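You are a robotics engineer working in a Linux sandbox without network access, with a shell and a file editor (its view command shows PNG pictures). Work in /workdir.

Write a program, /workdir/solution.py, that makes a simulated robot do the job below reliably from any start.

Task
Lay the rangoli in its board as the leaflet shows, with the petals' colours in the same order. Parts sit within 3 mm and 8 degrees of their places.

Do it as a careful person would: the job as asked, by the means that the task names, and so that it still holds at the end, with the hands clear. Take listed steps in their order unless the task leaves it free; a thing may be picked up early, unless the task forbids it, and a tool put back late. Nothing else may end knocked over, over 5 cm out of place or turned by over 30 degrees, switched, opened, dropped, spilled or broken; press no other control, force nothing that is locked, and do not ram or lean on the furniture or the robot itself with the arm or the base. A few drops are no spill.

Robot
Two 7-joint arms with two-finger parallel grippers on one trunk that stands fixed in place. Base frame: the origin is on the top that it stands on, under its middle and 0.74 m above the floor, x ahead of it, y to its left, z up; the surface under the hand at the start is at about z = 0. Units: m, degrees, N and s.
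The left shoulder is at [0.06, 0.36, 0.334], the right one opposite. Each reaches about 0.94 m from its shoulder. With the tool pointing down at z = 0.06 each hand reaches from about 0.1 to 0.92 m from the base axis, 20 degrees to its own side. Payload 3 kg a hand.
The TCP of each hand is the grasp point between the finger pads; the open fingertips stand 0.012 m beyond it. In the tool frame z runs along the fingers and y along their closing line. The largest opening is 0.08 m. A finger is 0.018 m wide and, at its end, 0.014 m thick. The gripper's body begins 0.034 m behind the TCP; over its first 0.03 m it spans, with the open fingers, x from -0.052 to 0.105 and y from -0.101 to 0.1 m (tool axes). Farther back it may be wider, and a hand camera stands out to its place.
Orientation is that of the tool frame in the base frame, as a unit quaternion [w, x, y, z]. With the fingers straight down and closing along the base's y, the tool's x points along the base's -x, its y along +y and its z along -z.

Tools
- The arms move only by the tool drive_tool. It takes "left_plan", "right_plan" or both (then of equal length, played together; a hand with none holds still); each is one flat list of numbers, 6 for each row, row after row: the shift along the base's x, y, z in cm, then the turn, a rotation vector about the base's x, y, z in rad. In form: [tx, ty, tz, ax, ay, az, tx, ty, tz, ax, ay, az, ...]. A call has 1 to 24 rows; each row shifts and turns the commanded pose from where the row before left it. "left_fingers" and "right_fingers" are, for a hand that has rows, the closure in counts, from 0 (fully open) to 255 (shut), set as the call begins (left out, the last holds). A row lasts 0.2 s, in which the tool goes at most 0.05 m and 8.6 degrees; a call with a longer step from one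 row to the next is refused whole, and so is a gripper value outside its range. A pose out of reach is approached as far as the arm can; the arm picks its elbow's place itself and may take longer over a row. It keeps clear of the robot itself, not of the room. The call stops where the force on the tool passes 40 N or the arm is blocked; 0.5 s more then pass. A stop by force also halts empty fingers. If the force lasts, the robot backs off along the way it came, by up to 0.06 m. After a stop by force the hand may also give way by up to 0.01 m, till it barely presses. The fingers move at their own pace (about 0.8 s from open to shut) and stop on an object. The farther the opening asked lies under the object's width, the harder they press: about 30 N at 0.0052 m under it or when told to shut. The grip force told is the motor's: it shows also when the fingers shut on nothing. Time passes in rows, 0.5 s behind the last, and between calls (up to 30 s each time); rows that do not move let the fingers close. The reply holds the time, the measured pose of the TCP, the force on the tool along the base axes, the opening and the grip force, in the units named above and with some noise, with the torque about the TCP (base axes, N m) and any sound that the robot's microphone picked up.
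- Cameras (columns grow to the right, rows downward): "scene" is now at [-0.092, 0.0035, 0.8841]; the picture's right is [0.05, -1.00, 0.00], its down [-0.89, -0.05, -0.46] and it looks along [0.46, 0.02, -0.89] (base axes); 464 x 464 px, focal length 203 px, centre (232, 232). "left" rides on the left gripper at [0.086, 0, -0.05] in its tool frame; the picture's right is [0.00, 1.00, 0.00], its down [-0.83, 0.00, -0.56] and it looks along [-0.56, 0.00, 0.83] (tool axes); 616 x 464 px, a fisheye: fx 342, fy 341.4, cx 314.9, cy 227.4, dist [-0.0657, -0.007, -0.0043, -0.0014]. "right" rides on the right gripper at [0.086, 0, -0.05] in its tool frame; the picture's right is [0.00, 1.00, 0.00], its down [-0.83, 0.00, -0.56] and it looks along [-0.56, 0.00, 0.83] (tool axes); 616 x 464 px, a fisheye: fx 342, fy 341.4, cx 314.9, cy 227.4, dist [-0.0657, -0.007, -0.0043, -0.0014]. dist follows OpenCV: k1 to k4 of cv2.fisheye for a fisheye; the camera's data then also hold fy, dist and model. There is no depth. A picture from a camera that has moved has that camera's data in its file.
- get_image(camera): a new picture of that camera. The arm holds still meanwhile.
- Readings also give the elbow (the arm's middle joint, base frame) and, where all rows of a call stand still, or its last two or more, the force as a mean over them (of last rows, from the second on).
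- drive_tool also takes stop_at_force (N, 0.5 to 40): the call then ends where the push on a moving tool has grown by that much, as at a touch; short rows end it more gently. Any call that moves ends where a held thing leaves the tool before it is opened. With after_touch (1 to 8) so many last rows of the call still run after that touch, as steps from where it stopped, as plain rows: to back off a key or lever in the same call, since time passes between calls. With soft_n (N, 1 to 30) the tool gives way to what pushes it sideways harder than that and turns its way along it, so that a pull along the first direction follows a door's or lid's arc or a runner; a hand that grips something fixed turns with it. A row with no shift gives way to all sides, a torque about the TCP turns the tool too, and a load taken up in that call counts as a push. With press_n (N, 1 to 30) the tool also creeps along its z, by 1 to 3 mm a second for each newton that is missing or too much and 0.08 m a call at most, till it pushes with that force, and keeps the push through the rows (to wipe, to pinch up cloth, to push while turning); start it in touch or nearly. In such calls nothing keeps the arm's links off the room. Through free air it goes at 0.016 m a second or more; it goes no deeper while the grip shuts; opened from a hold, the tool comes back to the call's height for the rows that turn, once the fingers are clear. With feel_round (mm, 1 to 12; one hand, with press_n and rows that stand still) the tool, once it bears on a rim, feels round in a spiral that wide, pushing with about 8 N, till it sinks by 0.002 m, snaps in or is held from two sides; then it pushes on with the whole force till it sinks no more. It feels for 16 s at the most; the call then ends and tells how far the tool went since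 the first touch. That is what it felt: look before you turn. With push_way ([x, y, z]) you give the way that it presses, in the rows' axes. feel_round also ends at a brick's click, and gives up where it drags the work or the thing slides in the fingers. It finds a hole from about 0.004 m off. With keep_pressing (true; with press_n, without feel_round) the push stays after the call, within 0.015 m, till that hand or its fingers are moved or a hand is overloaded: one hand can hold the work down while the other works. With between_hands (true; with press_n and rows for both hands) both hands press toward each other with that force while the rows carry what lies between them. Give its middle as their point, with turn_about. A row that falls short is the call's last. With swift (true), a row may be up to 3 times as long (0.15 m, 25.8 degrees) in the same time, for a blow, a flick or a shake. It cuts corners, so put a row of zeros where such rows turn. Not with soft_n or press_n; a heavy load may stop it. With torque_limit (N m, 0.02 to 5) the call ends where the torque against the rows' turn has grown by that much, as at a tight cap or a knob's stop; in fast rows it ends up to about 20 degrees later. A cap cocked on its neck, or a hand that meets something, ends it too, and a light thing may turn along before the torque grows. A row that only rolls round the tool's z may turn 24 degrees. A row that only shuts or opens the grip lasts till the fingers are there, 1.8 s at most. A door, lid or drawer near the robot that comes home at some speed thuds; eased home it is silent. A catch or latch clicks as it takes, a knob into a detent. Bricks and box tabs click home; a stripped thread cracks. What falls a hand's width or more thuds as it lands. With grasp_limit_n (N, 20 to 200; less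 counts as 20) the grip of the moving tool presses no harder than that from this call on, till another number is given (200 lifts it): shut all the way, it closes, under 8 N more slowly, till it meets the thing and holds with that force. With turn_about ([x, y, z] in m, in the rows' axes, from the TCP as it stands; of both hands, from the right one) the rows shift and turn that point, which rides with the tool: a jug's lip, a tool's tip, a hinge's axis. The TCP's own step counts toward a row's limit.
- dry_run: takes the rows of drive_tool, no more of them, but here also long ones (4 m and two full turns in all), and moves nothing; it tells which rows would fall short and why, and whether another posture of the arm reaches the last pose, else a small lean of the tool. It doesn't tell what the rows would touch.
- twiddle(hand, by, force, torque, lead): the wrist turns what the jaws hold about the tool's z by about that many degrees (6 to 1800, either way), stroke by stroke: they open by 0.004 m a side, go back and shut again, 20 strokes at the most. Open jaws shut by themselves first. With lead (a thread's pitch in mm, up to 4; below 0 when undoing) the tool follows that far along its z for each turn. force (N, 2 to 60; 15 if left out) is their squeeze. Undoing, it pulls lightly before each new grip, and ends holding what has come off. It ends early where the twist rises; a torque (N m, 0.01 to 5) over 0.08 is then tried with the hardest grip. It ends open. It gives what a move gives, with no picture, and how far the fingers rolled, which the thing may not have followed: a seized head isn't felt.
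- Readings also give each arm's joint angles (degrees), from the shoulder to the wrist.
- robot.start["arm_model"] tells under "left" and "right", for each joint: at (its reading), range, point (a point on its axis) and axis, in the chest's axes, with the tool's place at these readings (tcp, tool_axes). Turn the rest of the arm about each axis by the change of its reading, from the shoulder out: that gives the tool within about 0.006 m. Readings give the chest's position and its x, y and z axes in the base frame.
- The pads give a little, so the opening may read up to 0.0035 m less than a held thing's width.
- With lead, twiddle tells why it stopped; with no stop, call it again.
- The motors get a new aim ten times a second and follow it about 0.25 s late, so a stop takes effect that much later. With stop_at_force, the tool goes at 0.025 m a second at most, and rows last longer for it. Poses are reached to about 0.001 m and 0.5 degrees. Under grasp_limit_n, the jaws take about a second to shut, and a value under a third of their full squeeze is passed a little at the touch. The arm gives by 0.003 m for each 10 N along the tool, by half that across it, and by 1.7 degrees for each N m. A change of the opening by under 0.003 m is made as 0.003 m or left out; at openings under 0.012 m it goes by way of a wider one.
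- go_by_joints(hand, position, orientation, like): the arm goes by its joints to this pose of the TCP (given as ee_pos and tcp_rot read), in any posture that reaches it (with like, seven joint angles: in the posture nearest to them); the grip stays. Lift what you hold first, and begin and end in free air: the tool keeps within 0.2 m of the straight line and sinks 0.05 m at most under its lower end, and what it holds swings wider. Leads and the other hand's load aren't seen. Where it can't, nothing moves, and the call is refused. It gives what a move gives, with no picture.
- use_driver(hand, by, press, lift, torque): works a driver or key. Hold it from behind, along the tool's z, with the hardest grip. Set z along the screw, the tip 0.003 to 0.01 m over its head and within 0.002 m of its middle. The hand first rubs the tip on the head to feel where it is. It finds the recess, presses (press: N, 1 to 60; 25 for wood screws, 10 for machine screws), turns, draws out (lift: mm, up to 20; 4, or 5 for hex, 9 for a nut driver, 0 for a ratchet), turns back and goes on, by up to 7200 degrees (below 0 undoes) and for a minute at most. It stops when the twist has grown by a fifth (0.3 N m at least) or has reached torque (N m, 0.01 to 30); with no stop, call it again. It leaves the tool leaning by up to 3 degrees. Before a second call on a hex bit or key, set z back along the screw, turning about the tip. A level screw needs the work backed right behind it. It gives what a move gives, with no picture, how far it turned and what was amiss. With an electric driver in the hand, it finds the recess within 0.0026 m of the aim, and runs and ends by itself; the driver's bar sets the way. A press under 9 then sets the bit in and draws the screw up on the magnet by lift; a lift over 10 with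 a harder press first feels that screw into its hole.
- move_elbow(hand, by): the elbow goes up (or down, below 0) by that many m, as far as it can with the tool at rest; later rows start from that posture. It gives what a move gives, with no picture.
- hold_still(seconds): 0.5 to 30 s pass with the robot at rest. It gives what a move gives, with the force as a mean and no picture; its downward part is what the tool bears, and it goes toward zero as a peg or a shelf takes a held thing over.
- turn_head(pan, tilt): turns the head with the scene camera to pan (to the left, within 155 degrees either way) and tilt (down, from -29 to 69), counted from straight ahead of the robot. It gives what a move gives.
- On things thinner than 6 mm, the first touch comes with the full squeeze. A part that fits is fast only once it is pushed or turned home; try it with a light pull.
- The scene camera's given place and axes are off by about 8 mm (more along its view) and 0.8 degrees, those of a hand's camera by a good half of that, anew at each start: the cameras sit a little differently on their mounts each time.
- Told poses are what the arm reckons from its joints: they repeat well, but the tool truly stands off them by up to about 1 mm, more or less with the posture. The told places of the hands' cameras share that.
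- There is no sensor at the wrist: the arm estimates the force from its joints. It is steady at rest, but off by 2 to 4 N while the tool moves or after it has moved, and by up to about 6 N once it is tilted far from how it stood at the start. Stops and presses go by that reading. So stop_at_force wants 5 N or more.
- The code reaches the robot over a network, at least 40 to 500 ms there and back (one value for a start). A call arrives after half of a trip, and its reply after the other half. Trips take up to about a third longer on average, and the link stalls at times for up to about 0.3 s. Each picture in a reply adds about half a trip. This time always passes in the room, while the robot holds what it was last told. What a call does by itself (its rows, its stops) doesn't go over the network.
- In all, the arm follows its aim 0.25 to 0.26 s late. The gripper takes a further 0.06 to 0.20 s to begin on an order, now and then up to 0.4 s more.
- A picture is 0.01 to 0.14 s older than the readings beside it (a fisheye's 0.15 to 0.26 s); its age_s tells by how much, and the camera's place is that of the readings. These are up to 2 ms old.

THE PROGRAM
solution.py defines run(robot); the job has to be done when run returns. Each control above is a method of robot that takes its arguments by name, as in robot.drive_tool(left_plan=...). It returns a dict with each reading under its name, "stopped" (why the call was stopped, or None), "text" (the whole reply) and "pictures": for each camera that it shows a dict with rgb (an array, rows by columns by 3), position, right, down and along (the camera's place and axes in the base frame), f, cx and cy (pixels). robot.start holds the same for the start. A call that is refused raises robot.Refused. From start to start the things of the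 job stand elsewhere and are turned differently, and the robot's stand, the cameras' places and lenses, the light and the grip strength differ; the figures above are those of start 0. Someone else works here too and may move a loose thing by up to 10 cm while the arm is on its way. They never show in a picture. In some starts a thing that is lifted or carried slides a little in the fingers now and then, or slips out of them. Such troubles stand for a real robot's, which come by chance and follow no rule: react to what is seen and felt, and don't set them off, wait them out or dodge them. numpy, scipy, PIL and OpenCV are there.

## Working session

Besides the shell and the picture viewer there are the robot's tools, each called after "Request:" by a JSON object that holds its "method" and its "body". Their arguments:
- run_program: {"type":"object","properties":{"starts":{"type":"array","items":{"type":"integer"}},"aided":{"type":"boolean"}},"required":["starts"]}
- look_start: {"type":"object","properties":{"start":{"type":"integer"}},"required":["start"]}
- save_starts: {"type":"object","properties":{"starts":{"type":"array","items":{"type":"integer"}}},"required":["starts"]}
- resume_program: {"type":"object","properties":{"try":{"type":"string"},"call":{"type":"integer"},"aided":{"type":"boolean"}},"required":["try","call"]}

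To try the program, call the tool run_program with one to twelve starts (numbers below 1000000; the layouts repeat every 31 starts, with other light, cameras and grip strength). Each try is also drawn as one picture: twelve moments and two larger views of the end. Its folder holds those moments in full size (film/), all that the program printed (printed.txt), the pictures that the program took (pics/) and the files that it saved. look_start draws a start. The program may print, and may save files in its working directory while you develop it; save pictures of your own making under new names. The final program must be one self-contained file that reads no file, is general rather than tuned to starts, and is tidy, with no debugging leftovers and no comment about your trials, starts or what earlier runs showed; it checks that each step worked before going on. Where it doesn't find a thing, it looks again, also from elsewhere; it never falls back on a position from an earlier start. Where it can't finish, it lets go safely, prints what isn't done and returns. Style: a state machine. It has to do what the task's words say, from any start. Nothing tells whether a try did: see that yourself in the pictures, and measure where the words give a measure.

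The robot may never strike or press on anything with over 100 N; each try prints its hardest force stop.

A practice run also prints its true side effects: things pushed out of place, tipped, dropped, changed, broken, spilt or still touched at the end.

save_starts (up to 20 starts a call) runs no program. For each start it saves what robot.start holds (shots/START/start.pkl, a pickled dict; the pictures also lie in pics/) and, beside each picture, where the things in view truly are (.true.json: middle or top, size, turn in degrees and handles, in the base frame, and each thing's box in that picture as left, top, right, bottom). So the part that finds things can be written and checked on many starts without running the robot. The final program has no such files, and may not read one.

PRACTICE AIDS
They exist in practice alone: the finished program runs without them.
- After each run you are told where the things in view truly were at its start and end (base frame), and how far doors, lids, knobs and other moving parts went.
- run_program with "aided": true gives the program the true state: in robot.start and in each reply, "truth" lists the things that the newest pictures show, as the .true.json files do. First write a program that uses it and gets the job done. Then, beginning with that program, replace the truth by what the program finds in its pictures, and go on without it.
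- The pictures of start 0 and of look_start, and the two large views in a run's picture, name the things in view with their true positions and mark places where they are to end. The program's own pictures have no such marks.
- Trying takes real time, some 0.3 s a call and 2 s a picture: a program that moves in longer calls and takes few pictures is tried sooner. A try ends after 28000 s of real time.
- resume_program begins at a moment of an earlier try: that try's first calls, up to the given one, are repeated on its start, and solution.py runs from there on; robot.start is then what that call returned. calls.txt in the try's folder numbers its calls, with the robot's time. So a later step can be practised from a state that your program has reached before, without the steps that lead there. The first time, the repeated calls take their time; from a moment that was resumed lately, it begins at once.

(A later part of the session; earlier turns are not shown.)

```bash
cd /workdir; cat src/d_view.py src/e_planner.py
```

```text
# ---------------------------------------------------------------- pictures

class View:
    """A picture with its camera. For a hand camera, `clear` leaves out the hand and the dark corners."""

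    def __init__(self, picture, hand=None, tool=None, opening=FULL_OPENING):
        u, _, v = np.linalg.svd(np.array([picture[axis] for axis in ("right", "down", "along")], float).T)
        self.told = join(np.array(picture["position"], float), u @ v)
        self.focal = np.array([picture["f"], picture.get("fy", picture["f"])])
        self.centre = np.array([picture["cx"], picture["cy"]])
        self.distortion = np.array(picture["dist"], float) if picture.get("model") == "fisheye" else None
        self.raw = np.asarray(picture["rgb"], np.float32)
        self.hand, self.tool, self.opening = hand, tool, opening
        self.correct(np.eye(4), 1)

    def correct(self, mount_error, gains):
        """Applies what is known of the camera's seat on its mount and of its colour cast."""
        self.frame, self.rgb, self.paints = self.told @ mount_error, self.raw * np.float32(gains), {}
        self.clear = np.full(self.rgb.shape[:2], self.hand is None, np.uint8)
        if self.hand:
            cv2.circle(self.clear, self.centre.round().astype(int), int(0.9 * self.focal[0]), 1, -1)
            self.clear[:4] = self.clear[-4:] = 0
            balls = hand_balls(self.opening)
            balls = balls[(np.abs(balls[:, 0]) < 0.02) & (balls[:, 2] > -0.06)]
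            centres = carry(self.tool, balls[:, :3])
            for pixel, radius in zip(self.project(centres), (balls[:, 3] + 0.003) * self.scale(centres)):
                cv2.circle(self.clear, pixel.round().astype(int), int(radius), 0, -1)
        return self

    def paint(self, colour):
        if colour not in self.paints:
            self.paints[colour] = cv2.GaussianBlur(np.maximum(paint(self.rgb, colour), 0), (0, 0), 0.6)
        return self.paints[colour]

    @property
    def place(self):
        return self.frame[:3, 3]

    def scale(self, points):
        """Pixels for a metre at these points."""
        return self.focal[0] / np.linalg.norm(points - self.place, axis=-1)

    def project(self, points, frame=None):
        frame = self.frame if frame is None else frame
        local = (points - frame[:3, 3]) @ frame[:3, :3]
        if self.distortion is None:
            return self.centre + self.focal * local[..., :2] / np.maximum(local[..., 2:], 1e-3)
        off_axis = np.hypot(local[..., :1], local[..., 1:2]) + 1e-9
        angle = np.minimum(np.arctan2(off_axis, local[..., 2:]), 1.4)
        bent = angle * np.polyval([*self.distortion[::-1], 1], angle ** 2)
        return self.centre + self.focal * local[..., :2] * bent / off_axis

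    def ground(self, pixels, height):
        """Where the rays of pixels come down to a height."""
        flat = (np.reshape(pixels, (-1, 1, 2)) - self.centre) / self.focal
        if self.distortion is not None:
            flat = cv2.fisheye.undistortPoints(flat, np.eye(3), self.distortion)
        rays = np.column_stack([flat[:, 0], np.ones(len(flat))]) @ self.frame[:3, :3].T
        return self.place + rays * (height - self.place[2]) / np.minimum(rays[:, 2:], -1e-3)

    def sample(self, image, points, frame=None):
        return read_pixels(image, self.project(points, frame))

    def sees(self, points, world, frame=None):
        """Whether points lie in the clear part of the picture, with nothing known in between."""
        place = (self.frame if frame is None else frame)[:3, 3]
        between = points[..., None, :] + np.linspace(0, 0.8, 9)[:, None] * (place - points)[..., None, :]
        columns = [(*shoulder[:2], 0.07, 0.42) for shoulder in SHOULDER.values()]
        gap = np.minimum(to_trunk(between), to_posts(between, columns))
        if world.leaflet is not None:
            gap = np.minimum(gap, world.to_leaflet(between))
        return (self.sample(self.clear, points, frame) > 0) & (gap.min(-1) > 0.003)


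def read_pixels(image, pixels):
    """Interpolated values of an image at pixels of any shape; 0 outside it."""
    flat = pixels.reshape(-1, 2).astype(np.float32)
    padded = np.vstack([flat, np.zeros((1000 - len(flat) % 1000, 2), np.float32)]).reshape(-1, 1000, 2)
    values = cv2.remap(image, padded, None, cv2.INTER_LINEAR).reshape(-1, *image.shape[2:])
    return values[:len(flat)].reshape(pixels.shape[:-1] + image.shape[2:])


# ---------------------------------------------------------------- planning

CARRY_HEIGHT = 0.10         # of the tool, over the table and over the board
LOOK_ABOVE = 0.05           # the last look at a part is taken this far above its grip
TRAVEL_GAP = 0.012          # kept on top of the margins while the arm goes by its joints
AWKWARD = 7.5               # from this cost on, it may be better to set a part aside and take it anew
PARKED = np.array([28.0, -22.0, -82.0, 112.0, -22.0, 70.0, -45.0])


@dataclass(eq=False)
class Grip:
    on_part: np.ndarray     # the tool in the part's frame
    width: float
    cost: float


@dataclass(eq=False)
class Reach:
    """A tool pose at the table, with the postures that stand above it and can go down to it."""
    grip: Grip
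    tool: np.ndarray
    top: np.ndarray
    opening: float
    joints: np.ndarray
    costs: np.ndarray


@dataclass(eq=False)
class Errand:
    """A part, the hand and grip that take it, and where it goes: a slot or a free spot."""
    part: Part
    hand: str
    pick: Reach
    pick_joints: np.ndarray
    goal: np.ndarray
    slot: Slot
    cost: float


def grip_at(shape, yaw, tilt, bare, offset=0.0, cost=0.0):
    """A grip at a part's waist, or offset along the pads, that leaves so much of its foot bare."""
    waist = pose(x=shape.waist, yaw=yaw) @ pose(x=offset)
    outline = carry(np.linalg.inv(waist), shape.outline())
    pinched = outline[np.abs(outline[:, 0]) < FINGER_HALF_WIDTH + 0.002, 1]
    drop = FINGERTIP * np.cos(np.radians(tilt)) + FINGER_HALF_WIDTH * abs(np.sin(np.radians(tilt)))
    place = pose(y=(pinched.min() + pinched.max()) / 2, z=bare + drop * (1 - 0.004 * abs(tilt) * (shape is not LIGHT)))
    return Grip(waist @ place @ pose(pitch=tilt) @ DOWNWARD, np.ptp(pinched), cost + abs(tilt) / 9)


@cache
def laying_grips(shape):
    """Groups of grips that serve to lay a part; a round part may change its grip within a group."""
    if shape.round:
        return [[grip_at(shape, yaw, tilt, shape.bare) for yaw in range(0, 360, 15)]
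                for tilt in ((0,) if shape is LIGHT else (0, 15, -15))]
    return [[grip_at(shape, yaw, tilt, shape.bare, 0.002 * np.cos(np.radians(yaw)))]
            for tilt in (0, 15, -15) for yaw in (0, 180)]


@cache
def shifting_grips(shape):
    """Groups of grips that serve to move a part out of a tight place, the safest first."""
    groups = []
    for tilt in (0, -15, 15, -24, -30, 30, 45):
        for offset in (0, -0.005, 0.005, 0.009 * np.sign(tilt))[:4 if abs(tilt) > 20 else 3]:
            grips = [grip_at(shape, yaw, tilt, 0.005, offset,
                             200 * abs(offset) + (0 if shape.round else min(abs(wrap(yaw, 180)) / 10, 4)))
                     for yaw in range(0, 360, 10)]
            groups += [grips] if shape.round else [[grip] for grip in grips]
    return sorted(groups, key=lambda group: group[0].cost)


def alike(first, second):
    return apart(first, second) < 0.02 and np.abs(first - second)[:3, :3].max() < 0.2


def cheapest(errands):
    return min(filter(None, errands), key=lambda errand: errand.cost, default=None)


class Planner:
    def __init__(self, world, joints_of, can_take):
        self.world = world
        self.joints_of = joints_of
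        self.can_take = can_take    # asks the controller whether a hand may be at a pose at all
        self.failed = []            # hand, tool pose and posture that the robot could not take
        self.mishaps = []           # hand and tool pose with which a part could not be laid
        self.random = np.random.default_rng(0)

    def free_postures(self, hand, tool, other_joints=PARKED):
        joints = postures(hand, tool)
        failed = [posture for name, other, posture in self.failed if name == hand and alike(other, tool)]
        for failed_joints in failed:
            joints = joints[joint_distance(joints, failed_joints) > 0.4 * len(failed) ** 2]
        joints = joints[np.argsort(awkwardness(joints))[:60]]
        return joints[self.world.arm_gap(hand, joints, other_joints) > 0]

    def reach(self, hand, grip, tool, above, plays, without):
        """How the hand gets down to a tool pose, with the first finger play that has room; or None."""
        if np.linalg.norm(tool[:2, 3] - SHOULDER[hand][:2]) > 0.93:
            return None
        column = np.array([tool, raised(tool, 0.012), raised(tool, above - 0.02)])
        for play in plays:
            opening = min(grip.width + 2 * play, FULL_OPENING)
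            gap = self.world.hand_gap(column, hand_balls(opening), without).min()
            if gap >= 0:
                break
        else:
            return None
        low = self.free_postures(hand, tool)
        if not len(low):
            return None
        aside = np.vstack([np.zeros(3), circle(TRAVEL_GAP + 0.001, 0, 12)])
        tops = pose(*aside.T) @ raised(tool, above)
        top = tops[np.minimum(self.world.hand_gap(tops, hand_balls(opening), without), TRAVEL_GAP).argmax()]
        high = self.free_postures(hand, top)
        if not len(high):
            return None
        step = joint_distance(high[:, None], low[None])
        costs = awkwardness(high) + (awkwardness(low) + 4 * step + 1e3 * (step > 0.3)).min(1)
        best = np.argsort(costs)[:8]
        best = best[costs[best] < 1e3]
        squeeze = max(0.02 - column_gap(tool, hand_balls(opening)), 0)
        if not len(best) or (squeeze and not self.can_take(hand, tool)):
            return None
        mishaps = sum(name == hand and alike(other, tool) for name, other in self.mishaps)
        extra = 150 * (plays[0] - play) + 75 * squeeze + 1.5 * mishaps
        return Reach(grip, tool, top, opening, high[best], costs[best] / 2 + extra)

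    def pick_reach(self, hand, part, grip, without=()):
        return self.reach(hand, grip, part.frame @ grip.on_part, LOOK_ABOVE, (0.009, 0.006, 0.004, 0.0025),
                          (part, *without))

    def place_reach(self, hand, part, grip, goal):
        tool = goal @ grip.on_part
        beneath = [other for other in self.world.parts if other.shape is DISH and apart(other.frame, goal) < 0.01]
        return self.reach(hand, grip, tool, max(CARRY_HEIGHT - tool[2, 3], 0.06), (0.004, 0.002), (part, *beneath))

    def hover(self, hand, part, grip, goal):
        """The best posture above a goal from which a held part can be set down there, and its reach."""
        best, best_cost = (None, None), np.inf
        for turn in range(0, 360, 5) if part.shape.round else (0,):
            reach = self.place_reach(hand, part, Grip(pose(yaw=turn) @ grip.on_part, grip.width, 0), goal)
            if reach:
                costs = reach.costs + joint_distance(reach.joints, self.joints_of(hand))
                if costs.min() < best_cost:
                    best, best_cost = (reach.joints[costs.argmin()], reach), costs.min()
        return best

    def errands(self, part, hand, groups, goals):
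        """For each group of grips and each goal (pose, slot), the cheapest errand if there is one."""
        for group in groups:
            picks = [reach for grip in group if (reach := self.pick_reach(hand, part, grip))]
            if not picks:
                continue
            for goal, slot in goals:
                best = None
                for place in filter(None, (self.place_reach(hand, part, grip, goal) for grip in group)):
                    for pick in picks:
                        costs = (pick.costs + 0.3 * joint_distance(pick.joints, self.joints_of(hand))
                                 + (place.costs + joint_distance(pick.joints[:, None], place.joints[None])).min(1))
                        if best is None or costs.min() + pick.grip.cost < best.cost:
                            best = Errand(part, hand, pick, pick.joints[costs.argmin()], goal, slot,
                                          costs.min() + pick.grip.cost)
                if best:
                    yield best

    def laying(self, part, slots, working_hand):
        """The best errand that takes the part straight to one of the slots, or None."""
        goals = [(self.world.board @ slot.on_board, slot) for slot in slots if slot.takes(part)]
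        best = None
        for group in laying_grips(part.shape):
            for hand in HANDS:
                change = 0.8 * (hand != working_hand)
                if best is None or best.cost > group[0].cost + change:
                    for errand in self.errands(part, hand, [group], goals):
                        errand.cost += change
                        if best is None or errand.cost < best.cost:
                            best = errand
        return best

    def shifting(self, part, slots, spots):
        """The best errand that takes the part to a free spot, or None. Its cost includes laying it from there."""

        @cache
        def laying_cost(x, y, yaw):
            frame, part.frame = part.frame, pose(x, y, yaw=yaw)
            errand = self.laying(part, slots, None)
            part.frame = frame
            return errand.cost if errand else np.inf

        layers = [hand for hand in HANDS if any(
            self.place_reach(hand, part, grip, self.world.board @ slot.on_board)
            for slot in slots if slot.takes(part) for group in laying_grips(part.shape) for grip in group)]
        if not layers:
            return None
        spots = {hand: self.spots_for(part, spots, hand, layers, part.frame[:2, 3]) for hand in HANDS}
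        yaws = yaw_of(part.frame) + np.array([0] if part.shape.round else [0, 45, -45, 90, -90])
        best, tries = None, 0
        for group in shifting_grips(part.shape):
            if best and (best.cost < group[0].cost + 5 or tries > 5):
                break
            for hand in HANDS:
                goals = [(pose(*spot, yaw=yaw), None) for spot in spots[hand] for yaw in yaws]
                errands = sorted(self.errands(part, hand, [group], goals), key=lambda errand: errand.cost)
                tries += bool(errands)
                for errand in errands:
                    if best is None or errand.cost + 1.5 < best.cost:
                        errand.cost += laying_cost(*errand.goal[:2, 3], yaw_of(errand.goal))
                        if errand.cost < (best.cost if best else np.inf):
                            best = errand
        return best

    def spots_for(self, part, spots, hand, next_hands, near):
        """A few bare spots with room for the fingers, near a place and at an easy distance from the arms."""
        points = np.column_stack([spots, np.full(len(spots), 0.012)])
        posts = [post for other in self.world.parts if other is not part for post in other.posts()]
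        posts.append((*self.world.board[:2, 3], BOARD_RADIUS - 0.005, 1))
        room = np.minimum(to_posts(points, posts), self.world.to_tall(points) - 0.06)
        to_arm = {name: np.linalg.norm(spots - SHOULDER[name][:2], axis=1) for name in HANDS}
        strain = {name: 4 * np.clip(np.abs(to_arm[name] - 0.52) - 0.17, 0, None) for name in HANDS}
        cost = (np.linalg.norm(spots - near, axis=1) + 8 * np.clip(0.075 - room, 0, None)
                + strain[hand] + 2 * np.min([strain[name] for name in next_hands], 0)
                + 6 * np.clip(0.27 - np.minimum(*to_arm.values()), 0, None))
        usable = (room > part.shape.length / 2 + 0.018) & (to_trunk(points) > 0.14)
        chosen = []
        for spot in spots[usable][np.argsort(cost[usable])]:
            if len(chosen) < 4 and all(np.linalg.norm(spot - other) > 0.1 for other in chosen):
                chosen.append(spot)
        return chosen

    def viewpoint(self, hand, target, distance, yaws, tilts):
        """The best posture whose camera has the target in the clear middle of its picture, or None."""
        best, best_cost = None, np.inf
        for rank, tilt in enumerate(tilts):
            for yaw in yaws:
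                tool = pose(*target, yaw=yaw, pitch=tilt) @ DOWNWARD @ pose(*-(CAMERA_ON_TOOL + distance * SIGHT_LINE))
                if self.world.hand_gap(tool, hand_balls(FULL_OPENING)) > 0.02:
                    joints = self.free_postures(hand, tool)
                    costs = awkwardness(joints) + joint_distance(joints, self.joints_of(hand)) + 0.4 * rank
                    if len(joints) and costs.min() < best_cost:
                        best, best_cost = joints[costs.argmin()], costs.min()
        return best

    def lookouts(self, hand, height):
        """Easy postures all round an arm's column from which its camera looks down."""
        found = []
        for azimuth, radius in grid(np.arange(-110, 111, 22), (0.3, 0.42, 0.56)):
            for yaw, tilt in ((180, 25), (180, 0), (0, 0), (90, 10), (-90, 10)):
                tool = (pose(*SHOULDER[hand][:2], yaw=azimuth) @ pose(x=radius, z=height, yaw=yaw, pitch=tilt)
                        @ DOWNWARD @ pose(*-CAMERA_ON_TOOL))
                if tool[0, 3] > -0.05 and abs(tool[1, 3]) < 0.8 and self.world.hand_gap(tool, hand_balls(FULL_OPENING)) > 0.02:
                    found += [joints for joints in self.free_postures(hand, tool)[:1] if awkwardness(joints) < 1.2]
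        return found

    def route(self, hand, goal, opening, load=None):
        """Postures from the present one to the goal, with free straight ways in joint space between them.

        load: balls of a held part in the tool frame. It is carried low and level where that can be done.
        """
        start, other = self.joints_of(hand), self.joints_of(OTHER[hand])
        balls = hand_balls(opening) if load is None else np.vstack([hand_balls(opening), load])
        ends = tool_pose(hand, np.array([start, goal]))

        def slack(joints):
            return np.stack([self.world.arm_gap(hand, joints, other),
                             self.world.hand_gap(tool_pose(hand, joints), balls) - TRAVEL_GAP], -1)

        allowed = np.minimum(slack(np.array([start, goal])).min(0) - 0.001, 0)

        def free(joints):
            return (slack(joints) >= allowed).all(-1)

        def way(first, second):
            return np.linspace(first, second, int(np.abs(second - first).max() / 2) + 3)

        direct = way(start, goal)
        if free(direct).all() and (load is None or tool_pose(hand, direct)[:, 2, 3].max() < ends[:, 2, 3].max() + 0.04):
            return [goal]
        for spread in (0, 18, 40):
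            nodes = self.waypoints(hand, start, goal, spread)
            nodes = np.vstack([start, goal, nodes[free(nodes)]])
            lengths = joint_distance(nodes[:, None], nodes[None])
            costs = lengths + 0.1
            if load is not None:
                tool = tool_pose(hand, nodes)
                burden = 8 * np.clip(tool[:, 2, 3] - CARRY_HEIGHT, 0, None) + 3 * (1 + tool[:, 2, 2])
                costs += lengths * (burden[:, None] + burden[None] + lengths)
            path = self.shortest_path(nodes, costs, lambda i, j: (slack(way(nodes[i], nodes[j])) - allowed).min(-1))
            if path:
                return list(nodes[path[1:]])
        return None

    @staticmethod
    def shortest_path(nodes, costs, slack_along):
        """From node 0 to node 1. Ways are tried only when they lie on the best path that is left."""
        checked, spans = set(), nodes[None] - nodes[:, None]
        for _ in range(200):
            before = dijkstra(costs, indices=1, return_predecessors=True)[1]
            if before[0] < 0:
                break
            path = [0]
            while path[-1] != 1:
                path.append(before[path[-1]])
            for i, j in zip(path, path[1:]):
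                slack = np.zeros(1) if (i, j) in checked else slack_along(i, j)
                if slack.min() < 0:
                    blocked = (nodes[i] + spans[i, j] * slack.argmin() / (len(slack) - 1) - nodes)[:, None]
                    share = np.clip((blocked * spans).sum(-1) / ((spans ** 2).sum(-1) + 1e-9), 0, 1)
                    costs[joint_distance(share[..., None] * spans, blocked) < -0.7 * slack.min()] = 0
                    costs[i, j] = costs[j, i] = 0
                    break
                checked.add((i, j))
            else:
                return path
        return None

    def waypoints(self, hand, start, goal, spread):
        """Postures near the straight way between two others: swung round the column, raised, or scattered."""
        column = SHOULDER[hand][:2]
        ends = tool_pose(hand, np.array([start, goal]))[:, :3, 3]
        offsets = ends[:, :2] - column
        polar = np.column_stack([np.linalg.norm(offsets, axis=1), np.arctan2(offsets[:, 1], offsets[:, 0]), ends[:, 2]])
        nodes = []
        for share in np.linspace(0, 1, 7):
            between = start + share * (goal - start)
            tool = tool_pose(hand, between)
            radius, azimuth, height = polar[0] + share * (polar[1] - polar[0])
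            for out, up in grid((0, -0.1, 0.05, 0.15), (0, 0.04, 0.12, 0.28)):
                tool[:3, 3] = *(column + (radius + out) * np.array([np.cos(azimuth), np.sin(azimuth)])), height + up
                joints = postures(hand, tool)
                if len(joints):
                    nodes.append(joints[joint_distance(joints, between).argmin()])
        if spread:
            nodes += list(np.linspace(start, goal, 250) + self.random.normal(0, spread, (250, 7)))
        return np.clip(np.reshape(nodes, (-1, 7)), JOINT_LOW, JOINT_HIGH)
```

```bash
cd /workdir; cat src/f_board.py src/g_parts.py
```

```text
# ---------------------------------------------------------------- finding the board and the leaflet

HUES = {"red": 0, "orange": 15, "yellow": 44, "green": 133, "blue": 218, "pink": 328}
# The leaflet's six pictures: middle on the page, radius and brightness. The last shows the rangoli from above.
PANELS = np.array([(0.197, 0.138, 0.052, 0.15), (0.197, 0.0, 0.052, 0.5), (0.197, -0.137, 0.052, 0.5),
                   (0.056, 0.139, 0.048, 0.5), (0.073, 0.0, 0.06, 0.15), (0.067, -0.135, 0.054, 0.15)])


def paint(rgb, colour):
    """How strongly pixels show a colour."""
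    if colour == "white":
        return rgb.min(-1)
    hue = np.radians(HUES[colour] - np.array([0, 120, 240]))
    return rgb @ np.float32(np.cos(hue)) - 1.5 * np.abs(rgb @ np.float32(np.sin(hue)))


def purity(rgb, colour):
    """The same, whatever the exposure."""
    return paint(rgb, colour) / (rgb.max(-1) + 40)


def saturation(rgb):
    return np.ptp(rgb, axis=-1) / (rgb.max(-1) + 40)


def spread_of(spans, steps):
    """Changes of pose on a grid: spans and steps go with the first arguments of pose()."""
    return grid(*(np.arange(-round(span / step), round(span / step) + 1) * step for span, step in zip(spans, steps)))


def best_match(view, image, points, tones, near, spans, steps):
    """The level pose at which a pattern of points and tones fits an image best, and how well (up to 1)."""
    spans, steps = np.array(spans, float), np.array(steps, float)
    for _ in range(3):
        frames = pose(*(spread_of(spans, steps) + [*near[:3, 3], yaw_of(near)]).T)
        smooth = cv2.GaussianBlur(image, (0, 0), max(0.4 * steps[0] * view.scale(near[:3, 3]), 0.5))
        pixels = view.project(carry(frames, points))
        shown = read_pixels(view.clear, pixels).astype(float)
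        seen, meant = (shown * (values - (shown * values).sum(1, keepdims=True) / (shown.sum(1, keepdims=True) + 1e-9))
                       for values in (read_pixels(smooth, pixels), tones))
        scores = (seen * meant).sum(1) / (np.linalg.norm(seen, axis=1) * np.linalg.norm(meant, axis=1) + 1e-9)
        scores *= np.minimum(shown.mean(1) / 0.5, 1)
        near = frames[scores.argmax()]
        spans, steps = np.where(spans > 0, steps, 0), steps / 3
    return near, scores.max()


def spot_board(view, near, span):
    """The board as a dark red disc, or None. Its turn stays unknown."""
    inner = np.vstack([circle(radius, BOARD_TOP, count) for radius, count in ((0.05, 8), (0.1, 16), (0.138, 32))])
    outer = circle(0.172, 0, 32)
    redness = np.clip(purity(view.rgb, "red"), 0, 0.2)
    board, score = best_match(view, redness, np.vstack([inner, outer]), np.r_[np.ones(len(inner)), np.zeros(len(outer))],
                              near, (span, span, 0, 0), (0.015, 0.015, 1, 1))
    return board if score > 0.5 else None


def spot_rims(view, near):
    """The board by the white rims of its pockets, or None."""
    def rims(out):
        return np.vstack([circle(0.026 + out, RIM_TOP, 12)]
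                         + [carry(pose(yaw=turn + first), teardrop(a + out, b + out, RIM_TOP, count, shift=shape.ring))
                            for shape, first, a, b, count in ((SMALL, 0, 0.021, 0.0156, 8), (LARGE, 30, 0.0335, 0.0247, 12))
                            for turn in range(0, 360, 60)])

    white, dark = rims(0.0035), rims(-0.003)
    board, score = best_match(view, paint(view.rgb, "white"), np.vstack([white, dark]),
                              np.r_[np.ones(len(white)), np.zeros(len(dark))], near,
                              (0.016, 0.016, 0.008, 30), (0.004, 0.004, 0.008, 3))
    return board if score > 0.5 else None


def sight_dots(view, colour, dots, frame):
    """Those of a thing's dots that show near their expected places, and their pixels."""
    patch = spread_of((0.004, 0.004, 0), (0.0005, 0.0005, 1))
    patch = patch[np.linalg.norm(patch, axis=1) < 0.0041]
    places = dots
    for _ in range(3):
        values = view.sample(view.paint(colour), carry(frame, places[:, None] + patch))
        low, high = np.percentile(values, 30, axis=1), values.max(1)
        weights = np.clip(values - (0.6 * low + 0.4 * high)[:, None], 1e-6, None)
        weights /= weights.sum(1, keepdims=True)
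        places = places + weights @ patch
    good = ((weights @ (patch ** 2).sum(1) < 0.0021 ** 2) & (high > 1.4 * low + 8)
            & view.sample(view.clear, carry(frame, places[:, None] + patch / 2)).all(1)
            & (np.linalg.norm(places - dots, axis=1) < 0.005))
    return dots[good], view.project(carry(frame, places[good]))


def adjust(frame, misfit, spread):
    """The pose near `frame` with the least misfit in pixels, outliers aside.

    spread: by how much the arguments of pose() may be expected to change.
    """
    change, step = np.zeros(6), 1e-3
    for _ in range(8):
        trials = misfit(frame @ pose(*((change + step * np.eye(7, 6)) * spread).T)).reshape(7, -1)
        error, slopes = trials[6], (trials[:6] - trials[6]) / step
        weighted = slopes / (1 + (error / max(0.6, 1.5 * np.median(np.abs(error)))) ** 2)
        change -= np.linalg.solve(weighted @ slopes.T + np.eye(6), weighted @ error + change)
    return frame @ pose(*change * spread)


def fit_dots(view, colour, all_dots, near, spread, fewest):
    """The exact pose of a dotted thing as this camera sees it, or None."""
    frame = near
    for _ in range(2):
        dots, pixels = sight_dots(view, colour, all_dots, frame)
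        if len(dots) < fewest:
            return None
        frame = adjust(near, lambda trial: view.project(carry(trial, dots)) - pixels, spread)
    errors = np.linalg.norm(view.project(carry(frame, dots)) - pixels, axis=1)
    return frame if (errors < max(1.2, 0.0006 * view.scale(frame[:3, 3]))).sum() >= fewest else None


def measure_board(view, near):
    fewest = max(0.45 * view.sample(view.clear, carry(near, BOARD_DOTS)).sum(), 10)
    return fit_dots(view, "white", BOARD_DOTS, near, np.array([0.01, 0.01, 0.002, 3, 0.2, 0.2]), fewest)


def locate_board(view, near, span):
    """The board's exact pose within a span of where it was, or None. Of its six like turns, the nearest."""
    board = spot_board(view, levelled(near), span)
    for step in (spot_rims, measure_board):
        board = None if board is None else step(view, board)
    return None if board is None else board @ pose(yaw=-60 * round((yaw_of(board) - yaw_of(near)) / 60))


def calibrate(views, board):
    """How a hand's camera really sits on its mount, from views of the board out of different directions."""
    spread = np.array([0.005, 0.005, 0.005, 0.5, 0.5, 0.5, 0.02, 0.02, 0.0001, 5])
    board = levelled(board)
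    sightings = [(view, *sight_dots(view, "white", BOARD_DOTS, seen)) for view, seen in views]

    def residuals(change):
        mount, place = pose(*(change * spread)[:6]), board @ pose(*(change * spread)[6:])
        return np.concatenate([(view.project(carry(place, dots), view.told @ mount) - pixels).ravel()
                               for view, dots, pixels in sightings] + [change])

    change = least_squares(residuals, np.zeros(10), loss="soft_l1").x * spread
    return pose(*change[:6]), board @ pose(*change[6:])


def spot_leaflet(view, near, spans):
    """The leaflet by its six round pictures, or None."""
    page = grid(np.linspace(0.012, 0.252, 13), np.linspace(-0.2, 0.2, 21), [0])
    inside = np.clip(0.5 + (PANELS[:, 2] - np.linalg.norm(page[:, None, :2] - PANELS[:, :2], axis=-1)) / 0.008, 0, 1)
    leaflet, score = best_match(view, view.rgb[..., 1].copy(), carry(PAGE, page), 1 - inside @ (1 - PANELS[:, 3]),
                                near, spans, (0.02, 0.02, 1, 8))
    return leaflet if score > 0.6 else None


def read_design(view, leaflet):
    """The slots with the colours that the leaflet's view from above gives them, or None where it is unclear.

    What is up on the page lies along the board's first large pocket.
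    """
    middle, radius = leaflet @ PAGE @ pose(*PANELS[-1, :2]), PANELS[-1, 2]
    disc = np.vstack([circle(0.93 * radius, 0, 32), circle(1.07 * radius, 0, 32)])
    frames = middle @ pose(*spread_of((0.012, 0.012, 0.006), (0.001, 0.001, 0.003)).T)
    brightness = view.sample(view.paint("white"), carry(frames, disc))
    middle = frames[(brightness[:, 32:] - brightness[:, :32]).sum(1).argmax()]
    slots = [Slot(DISH, "red", pose(z=BOARD_TOP)), Slot(LIGHT, "white", pose(z=BOARD_TOP + DISH_FLOOR))]
    for shape, first in ((SMALL, 0), (LARGE, 30)):
        patch = grid(np.linspace(-0.3, 0.1, 7) * shape.length, np.linspace(-0.3, 0.3, 7) * shape.width, [0])
        for turn in range(first, 360, 60):
            on_board = pose(yaw=turn) @ pose(x=shape.ring, z=BOARD_TOP)
            points = carry(middle, carry(pose(yaw=-30) @ levelled(on_board), patch) * radius / BOARD_RADIUS)
            rgb = view.sample(view.rgb, points)
            ranking = sorted((np.percentile(purity(rgb, name), 75), name) for name in HUES if name != "red")
            (second, _), (best, colour) = ranking[-2:]
            if best < max(0.1, 1.3 * second) or not view.sample(view.clear, points).all():
                return None
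            slots.append(Slot(shape, colour, on_board))
    return slots


def colour_gains(views):
    """Gains that make the board's white rims neutral in a camera's pictures."""
    ring = circle(0.0295, RIM_TOP, 24)
    white = np.median([view.sample(view.raw, carry(board, ring)) for view, board in views], axis=1).sum(0)
    return white.mean() / white
# ---------------------------------------------------------------- finding the parts

class Marks:
    """Level contours of a part that show in a picture.

    Each is given with the range of slopes in which it shows: how far the camera stands out beyond it, over its height.
    It is either the edge of the part's colour or a white line on it.
    """

    def __init__(self, *contours, width=0.0009):
        self.width = width
        self.points = np.vstack([points for points, _, _ in contours])
        self.along = np.vstack([np.roll(points, -1, 0) - np.roll(points, 1, 0) for points, _, _ in contours])
        self.along /= np.linalg.norm(self.along, axis=1, keepdims=True)
        self.outward = np.cross(self.along, [0, 0, 1])
        self.slopes = np.array([slopes for points, slopes, _ in contours for _ in points])
        self.line = np.array([kind == "line" for points, _, kind in contours for _ in points])

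    def showing(self, view, frames):
        to_camera = carry(np.linalg.inv(frames), view.place[None]) - self.points
        slope = (to_camera * self.outward).sum(-1) / np.maximum(to_camera[..., 2], 0.003)
        behind_rim = (np.abs(frames[..., 2, 3:] - RIM_TOP) < 0.014) & (self.points[:, 2] < 0.006)
        return (slope > self.slopes[:, 0]) & (slope < self.slopes[:, 1]) & ~behind_rim


NEAR_SIDE, FAR_SIDE, FAR_IF_STEEP, ALL_ROUND = (0.02, np.inf), (-np.inf, 0.02), (-0.6, 0.02), (-np.inf, np.inf)
MARKS = {
    LARGE: Marks((teardrop(0.02885, 0.0197, 0.0201, 36, 1.0, -0.0007), ALL_ROUND, "line"),
                 (teardrop(0.0336, 0.0244, 0.0042, 36, 0.88), NEAR_SIDE, "edge"),
                 (teardrop(0.0336, 0.0242, 0.0182, 36, 0.88), FAR_IF_STEEP, "edge")),
    SMALL: Marks((teardrop(0.0162, 0.0106, 0.0202, 32, 1.05, -0.0008), ALL_ROUND, "line"),
                 (teardrop(0.0207, 0.0151, 0.0041, 32, 0.89), NEAR_SIDE, "edge"),
                 (teardrop(0.0206, 0.0146, 0.019, 32, 0.89), FAR_IF_STEEP, "edge")),
    DISH: Marks((circle(0.0259, 0.0018, 48), NEAR_SIDE, "edge"), (circle(0.026, 0.0198, 48), FAR_SIDE, "edge"),
                (circle(0.0197, 0.0198, 20)[::-1], ALL_ROUND, "edge")),
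    LIGHT: Marks((circle(0.0186, 0.0019, 32), NEAR_SIDE, "edge"), (circle(0.0184, 0.0172, 48), ALL_ROUND, "edge"))}
CLOSE_MARKS = {         # from close by, both edges of a petal's white line show in its colour, whatever lies behind it
    LARGE: Marks((teardrop(0.0269, 0.0178, 0.0204, 36, 0.96, -0.0014), ALL_ROUND, "edge"),
                 (teardrop(0.0298, 0.02085, 0.02, 36, 0.93, -0.0007)[::-1], (-np.inf, 0.5), "edge"),
                 (teardrop(0.033, 0.02515, 0.0036, 36, 0.93, 0.0001), NEAR_SIDE, "edge"), width=0),
    SMALL: Marks((teardrop(0.0144, 0.00895, 0.0205, 32, 1.09, -0.0013), ALL_ROUND, "edge"),
                 (teardrop(0.0173, 0.0119, 0.0203, 32, 0.97, -0.00065)[::-1], (-np.inf, 0.5), "edge"),
                 (teardrop(0.02055, 0.0156, 0.00405, 32, 0.92, 0.0001), NEAR_SIDE, "edge"), width=0)}
FLAME = np.array([0, 0, 0.0238])
SPOT_WEIGHT = {LIGHT: 30, DISH: 6}                          # for how many marks the flame or a dot counts
LYING = np.array([0.005, 0.005, 0.0001, 10, 0.1, 0.1])      # what a part's pose may be off by, for adjust()
PERCHED = np.array([0.005, 0.005, 0.002, 10, 4, 4])
HELD = np.array([0.004, 0.004, 0.0015, 8, 3, 3])


def likeliest(view, shape, colour, frames):
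    """The few of many poses at which a part covers its colour best and its marks stand out."""
    marks = MARKS[shape]
    inner, outer = (view.project(carry(frames, marks.points + np.where(marks.line, *by)[:, None] * marks.outward))
                    for by in ((0, -0.002), (-0.003, 0.0025)))
    own, white = ([read_pixels(view.paint(name), pixels) for pixels in (inner, outer)] for name in (colour, "white"))
    shown = read_pixels(view.clear, inner) * read_pixels(view.clear, outer)
    edges = marks.showing(view, frames) & ~marks.line
    level = np.percentile(own[0], 95) + 1e-6
    covered = np.minimum(np.where(marks.line, own[1], own[0]) / level, 0.4)
    contrast = edges * (own[0] - own[1]) / level + marks.line * (white[0] - white[1]) / np.percentile(white[0], 95)
    frames = frames[np.argsort(-(shown * (contrast + 1.5 * covered)).sum(1))]
    for _ in range(3):
        if len(frames):
            yield frames[0]
            frames = frames[np.linalg.norm(carry(frames, marks.points) - carry(frames[0], marks.points), axis=-1).max(1) > 0.006]


def trace(view, marks, colour, frame, reach):
    """Looks for a part's marks across their expected places.

    Returns the marks in view, the pixels where they were found, the directions looked in, and their strengths.
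    """
    points = carry(frame, marks.points)
    pixels = view.project(points)
    across = (view.project(carry(frame, marks.points + 1e-4 * marks.along)) - pixels) @ [[0, 1], [-1, 0]]
    across /= np.linalg.norm(across, axis=1, keepdims=True)
    scale = view.scale(frame[:3, 3])
    width = max(marks.width * scale, 1.2)
    steps = np.linspace(-1, 1, 21) * max(reach * scale, 1.5)

    def profile(image, shift):
        return read_pixels(image, pixels[:, None] + (steps + shift)[:, None] * across[:, None])

    own, white = view.paint(colour), view.paint("white")
    response = np.where(marks.line[:, None],
                        profile(white, 0) - (profile(white, 1.7 * width) + profile(white, -1.7 * width)) / 2,
                        profile(own, -width) - profile(own, width))
    weights = np.clip(response - 0.7 * response.max(1, keepdims=True), 1e-9, None)
    found = pixels + (weights @ steps / weights.sum(1))[:, None] * across
    shown = marks.showing(view, frame) & profile(view.clear, 0)[:, 5:-5].all(1)
    return shown, found, across, response.max(1)


def sight_flame(view, frame):
    """The pixel in the middle of the tea light's flame."""
    axis, scale = view.project(carry(frame, FLAME + grid([0], [0], np.linspace(-0.0033, 0.0077, 6)))), view.scale(frame[:3, 3])
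    pixels = axis.mean(0) + spread_of((0.014, 0.014), (0.0005, 0.0005)) * scale
    pixels = pixels[np.linalg.norm(pixels[:, None] - axis, axis=-1).min(1) < 0.0065 * scale]
    yellow = purity(read_pixels(view.rgb, pixels), "yellow")
    weights = np.clip(yellow / max(np.percentile(yellow, 92), 0.05) - 0.3, 1e-9, 0.3)
    return weights @ pixels / weights.sum()


def sight_spots(view, shape, frame):
    """The yellow spots of a round part that show, which are its flame or its dots, and their pixels."""
    if shape is LIGHT:
        return FLAME[None], sight_flame(view, frame)[None]
    turned = carry(pose(yaw=np.arange(-15, 15, 1.5)), DISH_DOTS)
    return sight_dots(view, "yellow", turned[view.sample(view.paint("yellow"), carry(frame, turned)).sum(1).argmax()], frame)


def refine(view, shape, colour, start, spread):
    """A part's pose near a good guess, and the share of its marks that were found where they belong."""
    close_by = view.scale(start[:3, 3]) > 1700 and not shape.round
    marks, frame = (CLOSE_MARKS if close_by else MARKS)[shape], start
    level = np.percentile(view.sample(view.paint(colour), carry(frame, face_of(shape))), 70)
    for reach in (0.003, 0.002, 0.0012):
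        shown, found, across, strength = trace(view, marks, colour, frame, reach)
        used = shown & (strength > 0.1 * level)
        if used.sum() < 12:
            return frame, 0.0
        points, found, across = marks.points[used], found[used], across[used]
        if shape.round:
            spots, pixels = (np.repeat(rows, SPOT_WEIGHT[shape], 0) for rows in sight_spots(view, shape, frame))
            points, found = np.vstack([points, spots]), np.vstack([found, pixels])
            across = np.vstack([across, np.resize(np.eye(2), pixels.shape)])

        def misfit(trial):
            return ((view.project(carry(trial, points)) - found) * across).sum(-1)

        frame = adjust(start, misfit, spread)
    close = np.abs(misfit(frame)[:used.sum()]) < max(0.0006 * view.scale(frame[:3, 3]), 0.7)
    return frame, close.sum() / max(shown.sum(), 0.7 * marks.showing(view, frame).sum())


def face_of(shape):
    """Points on a part's top that are of its own colour."""
    radius = (0.43 if shape is DISH else 0.27) * shape.width
    return circle(radius, shape.height - 0.001, 14) * [shape.length / shape.width, 1, 1]


def shows_colour(view, shape, colour, frame):
    """Whether the picture has a part's colour at this pose; of the tea light, also its flame."""
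    points = face_of(shape)
    if shape is LIGHT:
        flame = purity(view.sample(view.rgb, carry(frame, grid([0], [0], [0.022, 0.025, 0.028]))), "yellow")
        return flame.max() > 0.1 and np.median(saturation(view.sample(view.rgb, carry(frame, points)))) < 0.25
    rgb = view.sample(view.rgb, carry(frame, np.vstack([points, points - [0, 0, 0.009]])))
    purities = {name: np.percentile(purity(rgb, name), 70) for name in HUES}
    return max(purities, key=purities.get) == colour and purities[colour] > (0.36 if colour == "red" else 0.15)


def fit_part(view, shape, colour, frames, spread):
    """The part near one of these poses, or None.

    In the fingers, where its kind is known, gloss may pale its top and the tea light's rim is faint.
    """
    held = spread is HELD
    best, best_share = None, 0.35 if held and shape is LIGHT else 0.5
    for start in likeliest(view, shape, colour, frames):
        frame, share = refine(view, shape, colour, start, spread)
        if share > best_share and ((held and shape is not LIGHT) or shows_colour(view, shape, colour, frame)):
            best, best_share = Part(shape, colour, frame, np.linalg.norm(frame[:3, 3] - view.place), share), share
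        if best_share > 0.75:
            break
    return best


def well_seen(view, world, points):
    offsets = view.place - points
    distance = np.linalg.norm(offsets, axis=-1)
    return (distance < 0.48) & (offsets[..., 2] > np.minimum(0.5, 2.2 * distance) * distance) & view.sees(points, world)


def overlooks(view, world, points, frame):
    """Whether parts at these points show whole and plainly when the view's camera is at a pose."""
    offsets = frame[:3, 3] - points
    distance = np.linalg.norm(offsets, axis=-1)
    inner = cv2.erode(view.clear, np.ones((41, 41), np.uint8), borderValue=0)
    return ((distance < 0.44) & (offsets[:, 2] > 0.6 * distance)
            & (view.sample(inner, points, frame) > 0) & view.sees(points, world, frame))


def plan_beneath(view, height, step):
    """A level raster of points round the camera."""
    steps = np.arange(-0.48, 0.48, step)
    return (grid(steps, steps, [height]) + [*view.place[:2], 0]).reshape(len(steps), len(steps), 3)


def blobs(view, world, shape, colour):
    """Places where a patch of about a part's size and colour shows, with the strongest first."""
    cells = plan_beneath(view, 0.011, 0.004)
    cells[np.linalg.norm(cells[..., :2] - world.board[:2, 3], axis=-1) < BOARD_RADIUS, 2] += BOARD_TOP
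    pixels = view.project(cells)
    own = cv2.morphologyEx(read_pixels(view.paint(colour), pixels), cv2.MORPH_CLOSE, np.ones((5, 5)))
    core, around = (cv2.GaussianBlur(own, (0, 0), share * shape.width / 0.004) for share in (0.4, 0.9))
    strength = (core - around) / (cv2.GaussianBlur(read_pixels(view.rgb, pixels).max(-1), (0, 0), 2) + 40)
    peaks = (strength > 0.04) & (strength == cv2.dilate(strength, np.ones((7, 7))))
    if shape is LIGHT:
        peaks &= cv2.dilate(purity(read_pixels(view.rgb, pixels), "yellow"), np.ones((9, 9))) > 0.1
    places = cells[peaks][np.argsort(-strength[peaks])]
    return places[well_seen(view, world, places) & (np.linalg.norm(places - world.board[:3, 3], axis=1) < 0.75)]


def fit_standing(view, world, shape, colour, near, span, turn):
    """A part that stands on the table or on the board near a pose, or None."""
    foot = world.foot_height(near[:3, 3], shape)
    changes = spread_of((span, span, 0, 0 if shape.round else turn), (0.0035, 0.0035, 1, 12))
    return fit_part(view, shape, colour, levelled(near, foot) @ pose(*changes.T), PERCHED if foot else LYING)


def fit_held(view, part, expected):
    """The pose at which a held part shows, or None. It may have slid in the fingers from the expected one.

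    If it has not, the expected pose has a say in how far off it is, of which a picture tells least.
    """
    slides = view.tool @ pose(*spread_of((0.009, 0.003, 0.009, 12, 32), (0.003, 0.003, 0.003, 6, 8)).T)
    near, far = (fit_part(view, part.shape, part.colour, frames, HELD)
                 for frames in (expected[None], slides @ np.linalg.inv(view.tool) @ expected))
    held = far if far and (not near or far.sureness > near.sureness + 0.15) else near
    if not held:
        return None
    seen, meant = (carry(frame, grid([0], [0], [0.01]))[0] for frame in (held.frame, expected))
    sight = (seen - view.place) / np.linalg.norm(seen - view.place)
    if abs(np.cross(sight, view.tool[:3, 1]) @ (meant - seen)) < 0.0015:
        held.frame[:3, 3] += sight * (sight @ (meant - seen)) * (0.7 if part.shape is LIGHT else 0.3)
    return held.frame


def hidden_by(view, points, parts):
    """Whether parts stand between points and the camera."""
    towards = (view.place - points) / (view.place[2] - points[:, 2:])
    rays = points + np.linspace(0.001, 0.04, 9)[:, None, None] * towards
    return to_posts(rays, [post for part in parts for post in part.posts()]).min(0) < 0


def recognise(view, world):
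    """Brings the known parts up to date with a picture. Returns those that it shows."""
    seen = []
    for part in list(world.parts):
        face = carry(part.frame, face_of(part.shape)) + [0, 0, 0.003]
        others = [other for other in world.parts if other is not part]
        covered = part.shape is DISH and any(apart(other.frame, part.frame) < 0.01 for other in others)
        if covered or (well_seen(view, world, face) & ~hidden_by(view, face, others)).mean() < 0.7:
            continue
        fresh = fit_standing(view, world, part.shape, part.colour, part.frame, 0.007, 24)
        if fresh:
            seen.append(part)
            if fresh.seen_from < 1.1 * part.seen_from or apart(fresh.frame, part.frame) > 0.002 + 0.012 * fresh.seen_from:
                part.frame, part.seen_from = fresh.frame, fresh.seen_from
        elif not shows_colour(view, part.shape, part.colour, part.frame):
            world.parts.remove(part)
    return seen


def discover(view, world, kinds, seen):
    """Adds further parts of some kinds that a picture shows to the world, and to those that were seen in it."""
    for shape, colour in kinds:
        for place in blobs(view, world, shape, colour):
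            known = [part for part in world.parts if part in seen or part.seen_from < 0.8 * np.linalg.norm(place - view.place)]
            if hidden_by(view, place[None], [part for part in known if shape is not LIGHT or part.shape is not DISH])[0]:
                continue
            middle = view.ground(view.project(place), world.foot_height(place, shape) + 0.011)[0]
            fresh = fit_standing(view, world, shape, colour, pose(*middle), 0.0175, 174)
            if fresh:
                same = [part for part in world.parts if part.shape is shape and apart(part.frame, fresh.frame) < 0.8 * shape.width]
                if not any(part in seen for part in same):
                    world.parts = [part for part in world.parts if part not in same] + [fresh]
                    seen.append(fresh)


def spot_mug(view, world):
    """The middle of the mug's dark rim, or None."""
    cells = plan_beneath(view, MUG_HEIGHT, 0.0025)
    brightness = view.sample(view.paint("white"), cells)
    around = cv2.morphologyEx(brightness, cv2.MORPH_CLOSE, np.ones((5, 5)))
    lines = np.minimum(5 * (around - brightness) / (around + 20), 1) * view.sample(view.clear, cells)
    radii = np.linalg.norm(spread_of((0.05, 0.05), (0.0025, 0.0025)), axis=1).reshape(41, 41)
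    rim, inside = np.exp(-((radii - MUG_RADIUS) / 0.0015) ** 2), radii < MUG_RADIUS - 0.008
    scores = cv2.filter2D(lines, -1, rim / rim.sum() - 2 * inside / inside.sum())
    places = cells[scores > 0.43][np.argsort(-scores[scores > 0.43])]
    places = places[view.sees(places, world) & (np.linalg.norm(places - world.board[:3, 3], axis=1) > 2 * BOARD_RADIUS)]
    return places[0] if len(places) else None


def looks_bare(view, world, spots):
    """Whether the table shows nothing but its even top round these spots."""
    brightness = view.sample(view.paint("white"), spots[:, None] + spread_of((0.04, 0.04, 0), (0.01, 0.01, 1)))
    low, high = np.percentile(brightness, (3, 97), axis=1)
    return well_seen(view, world, spots) & (low > 0.7 * high)
```

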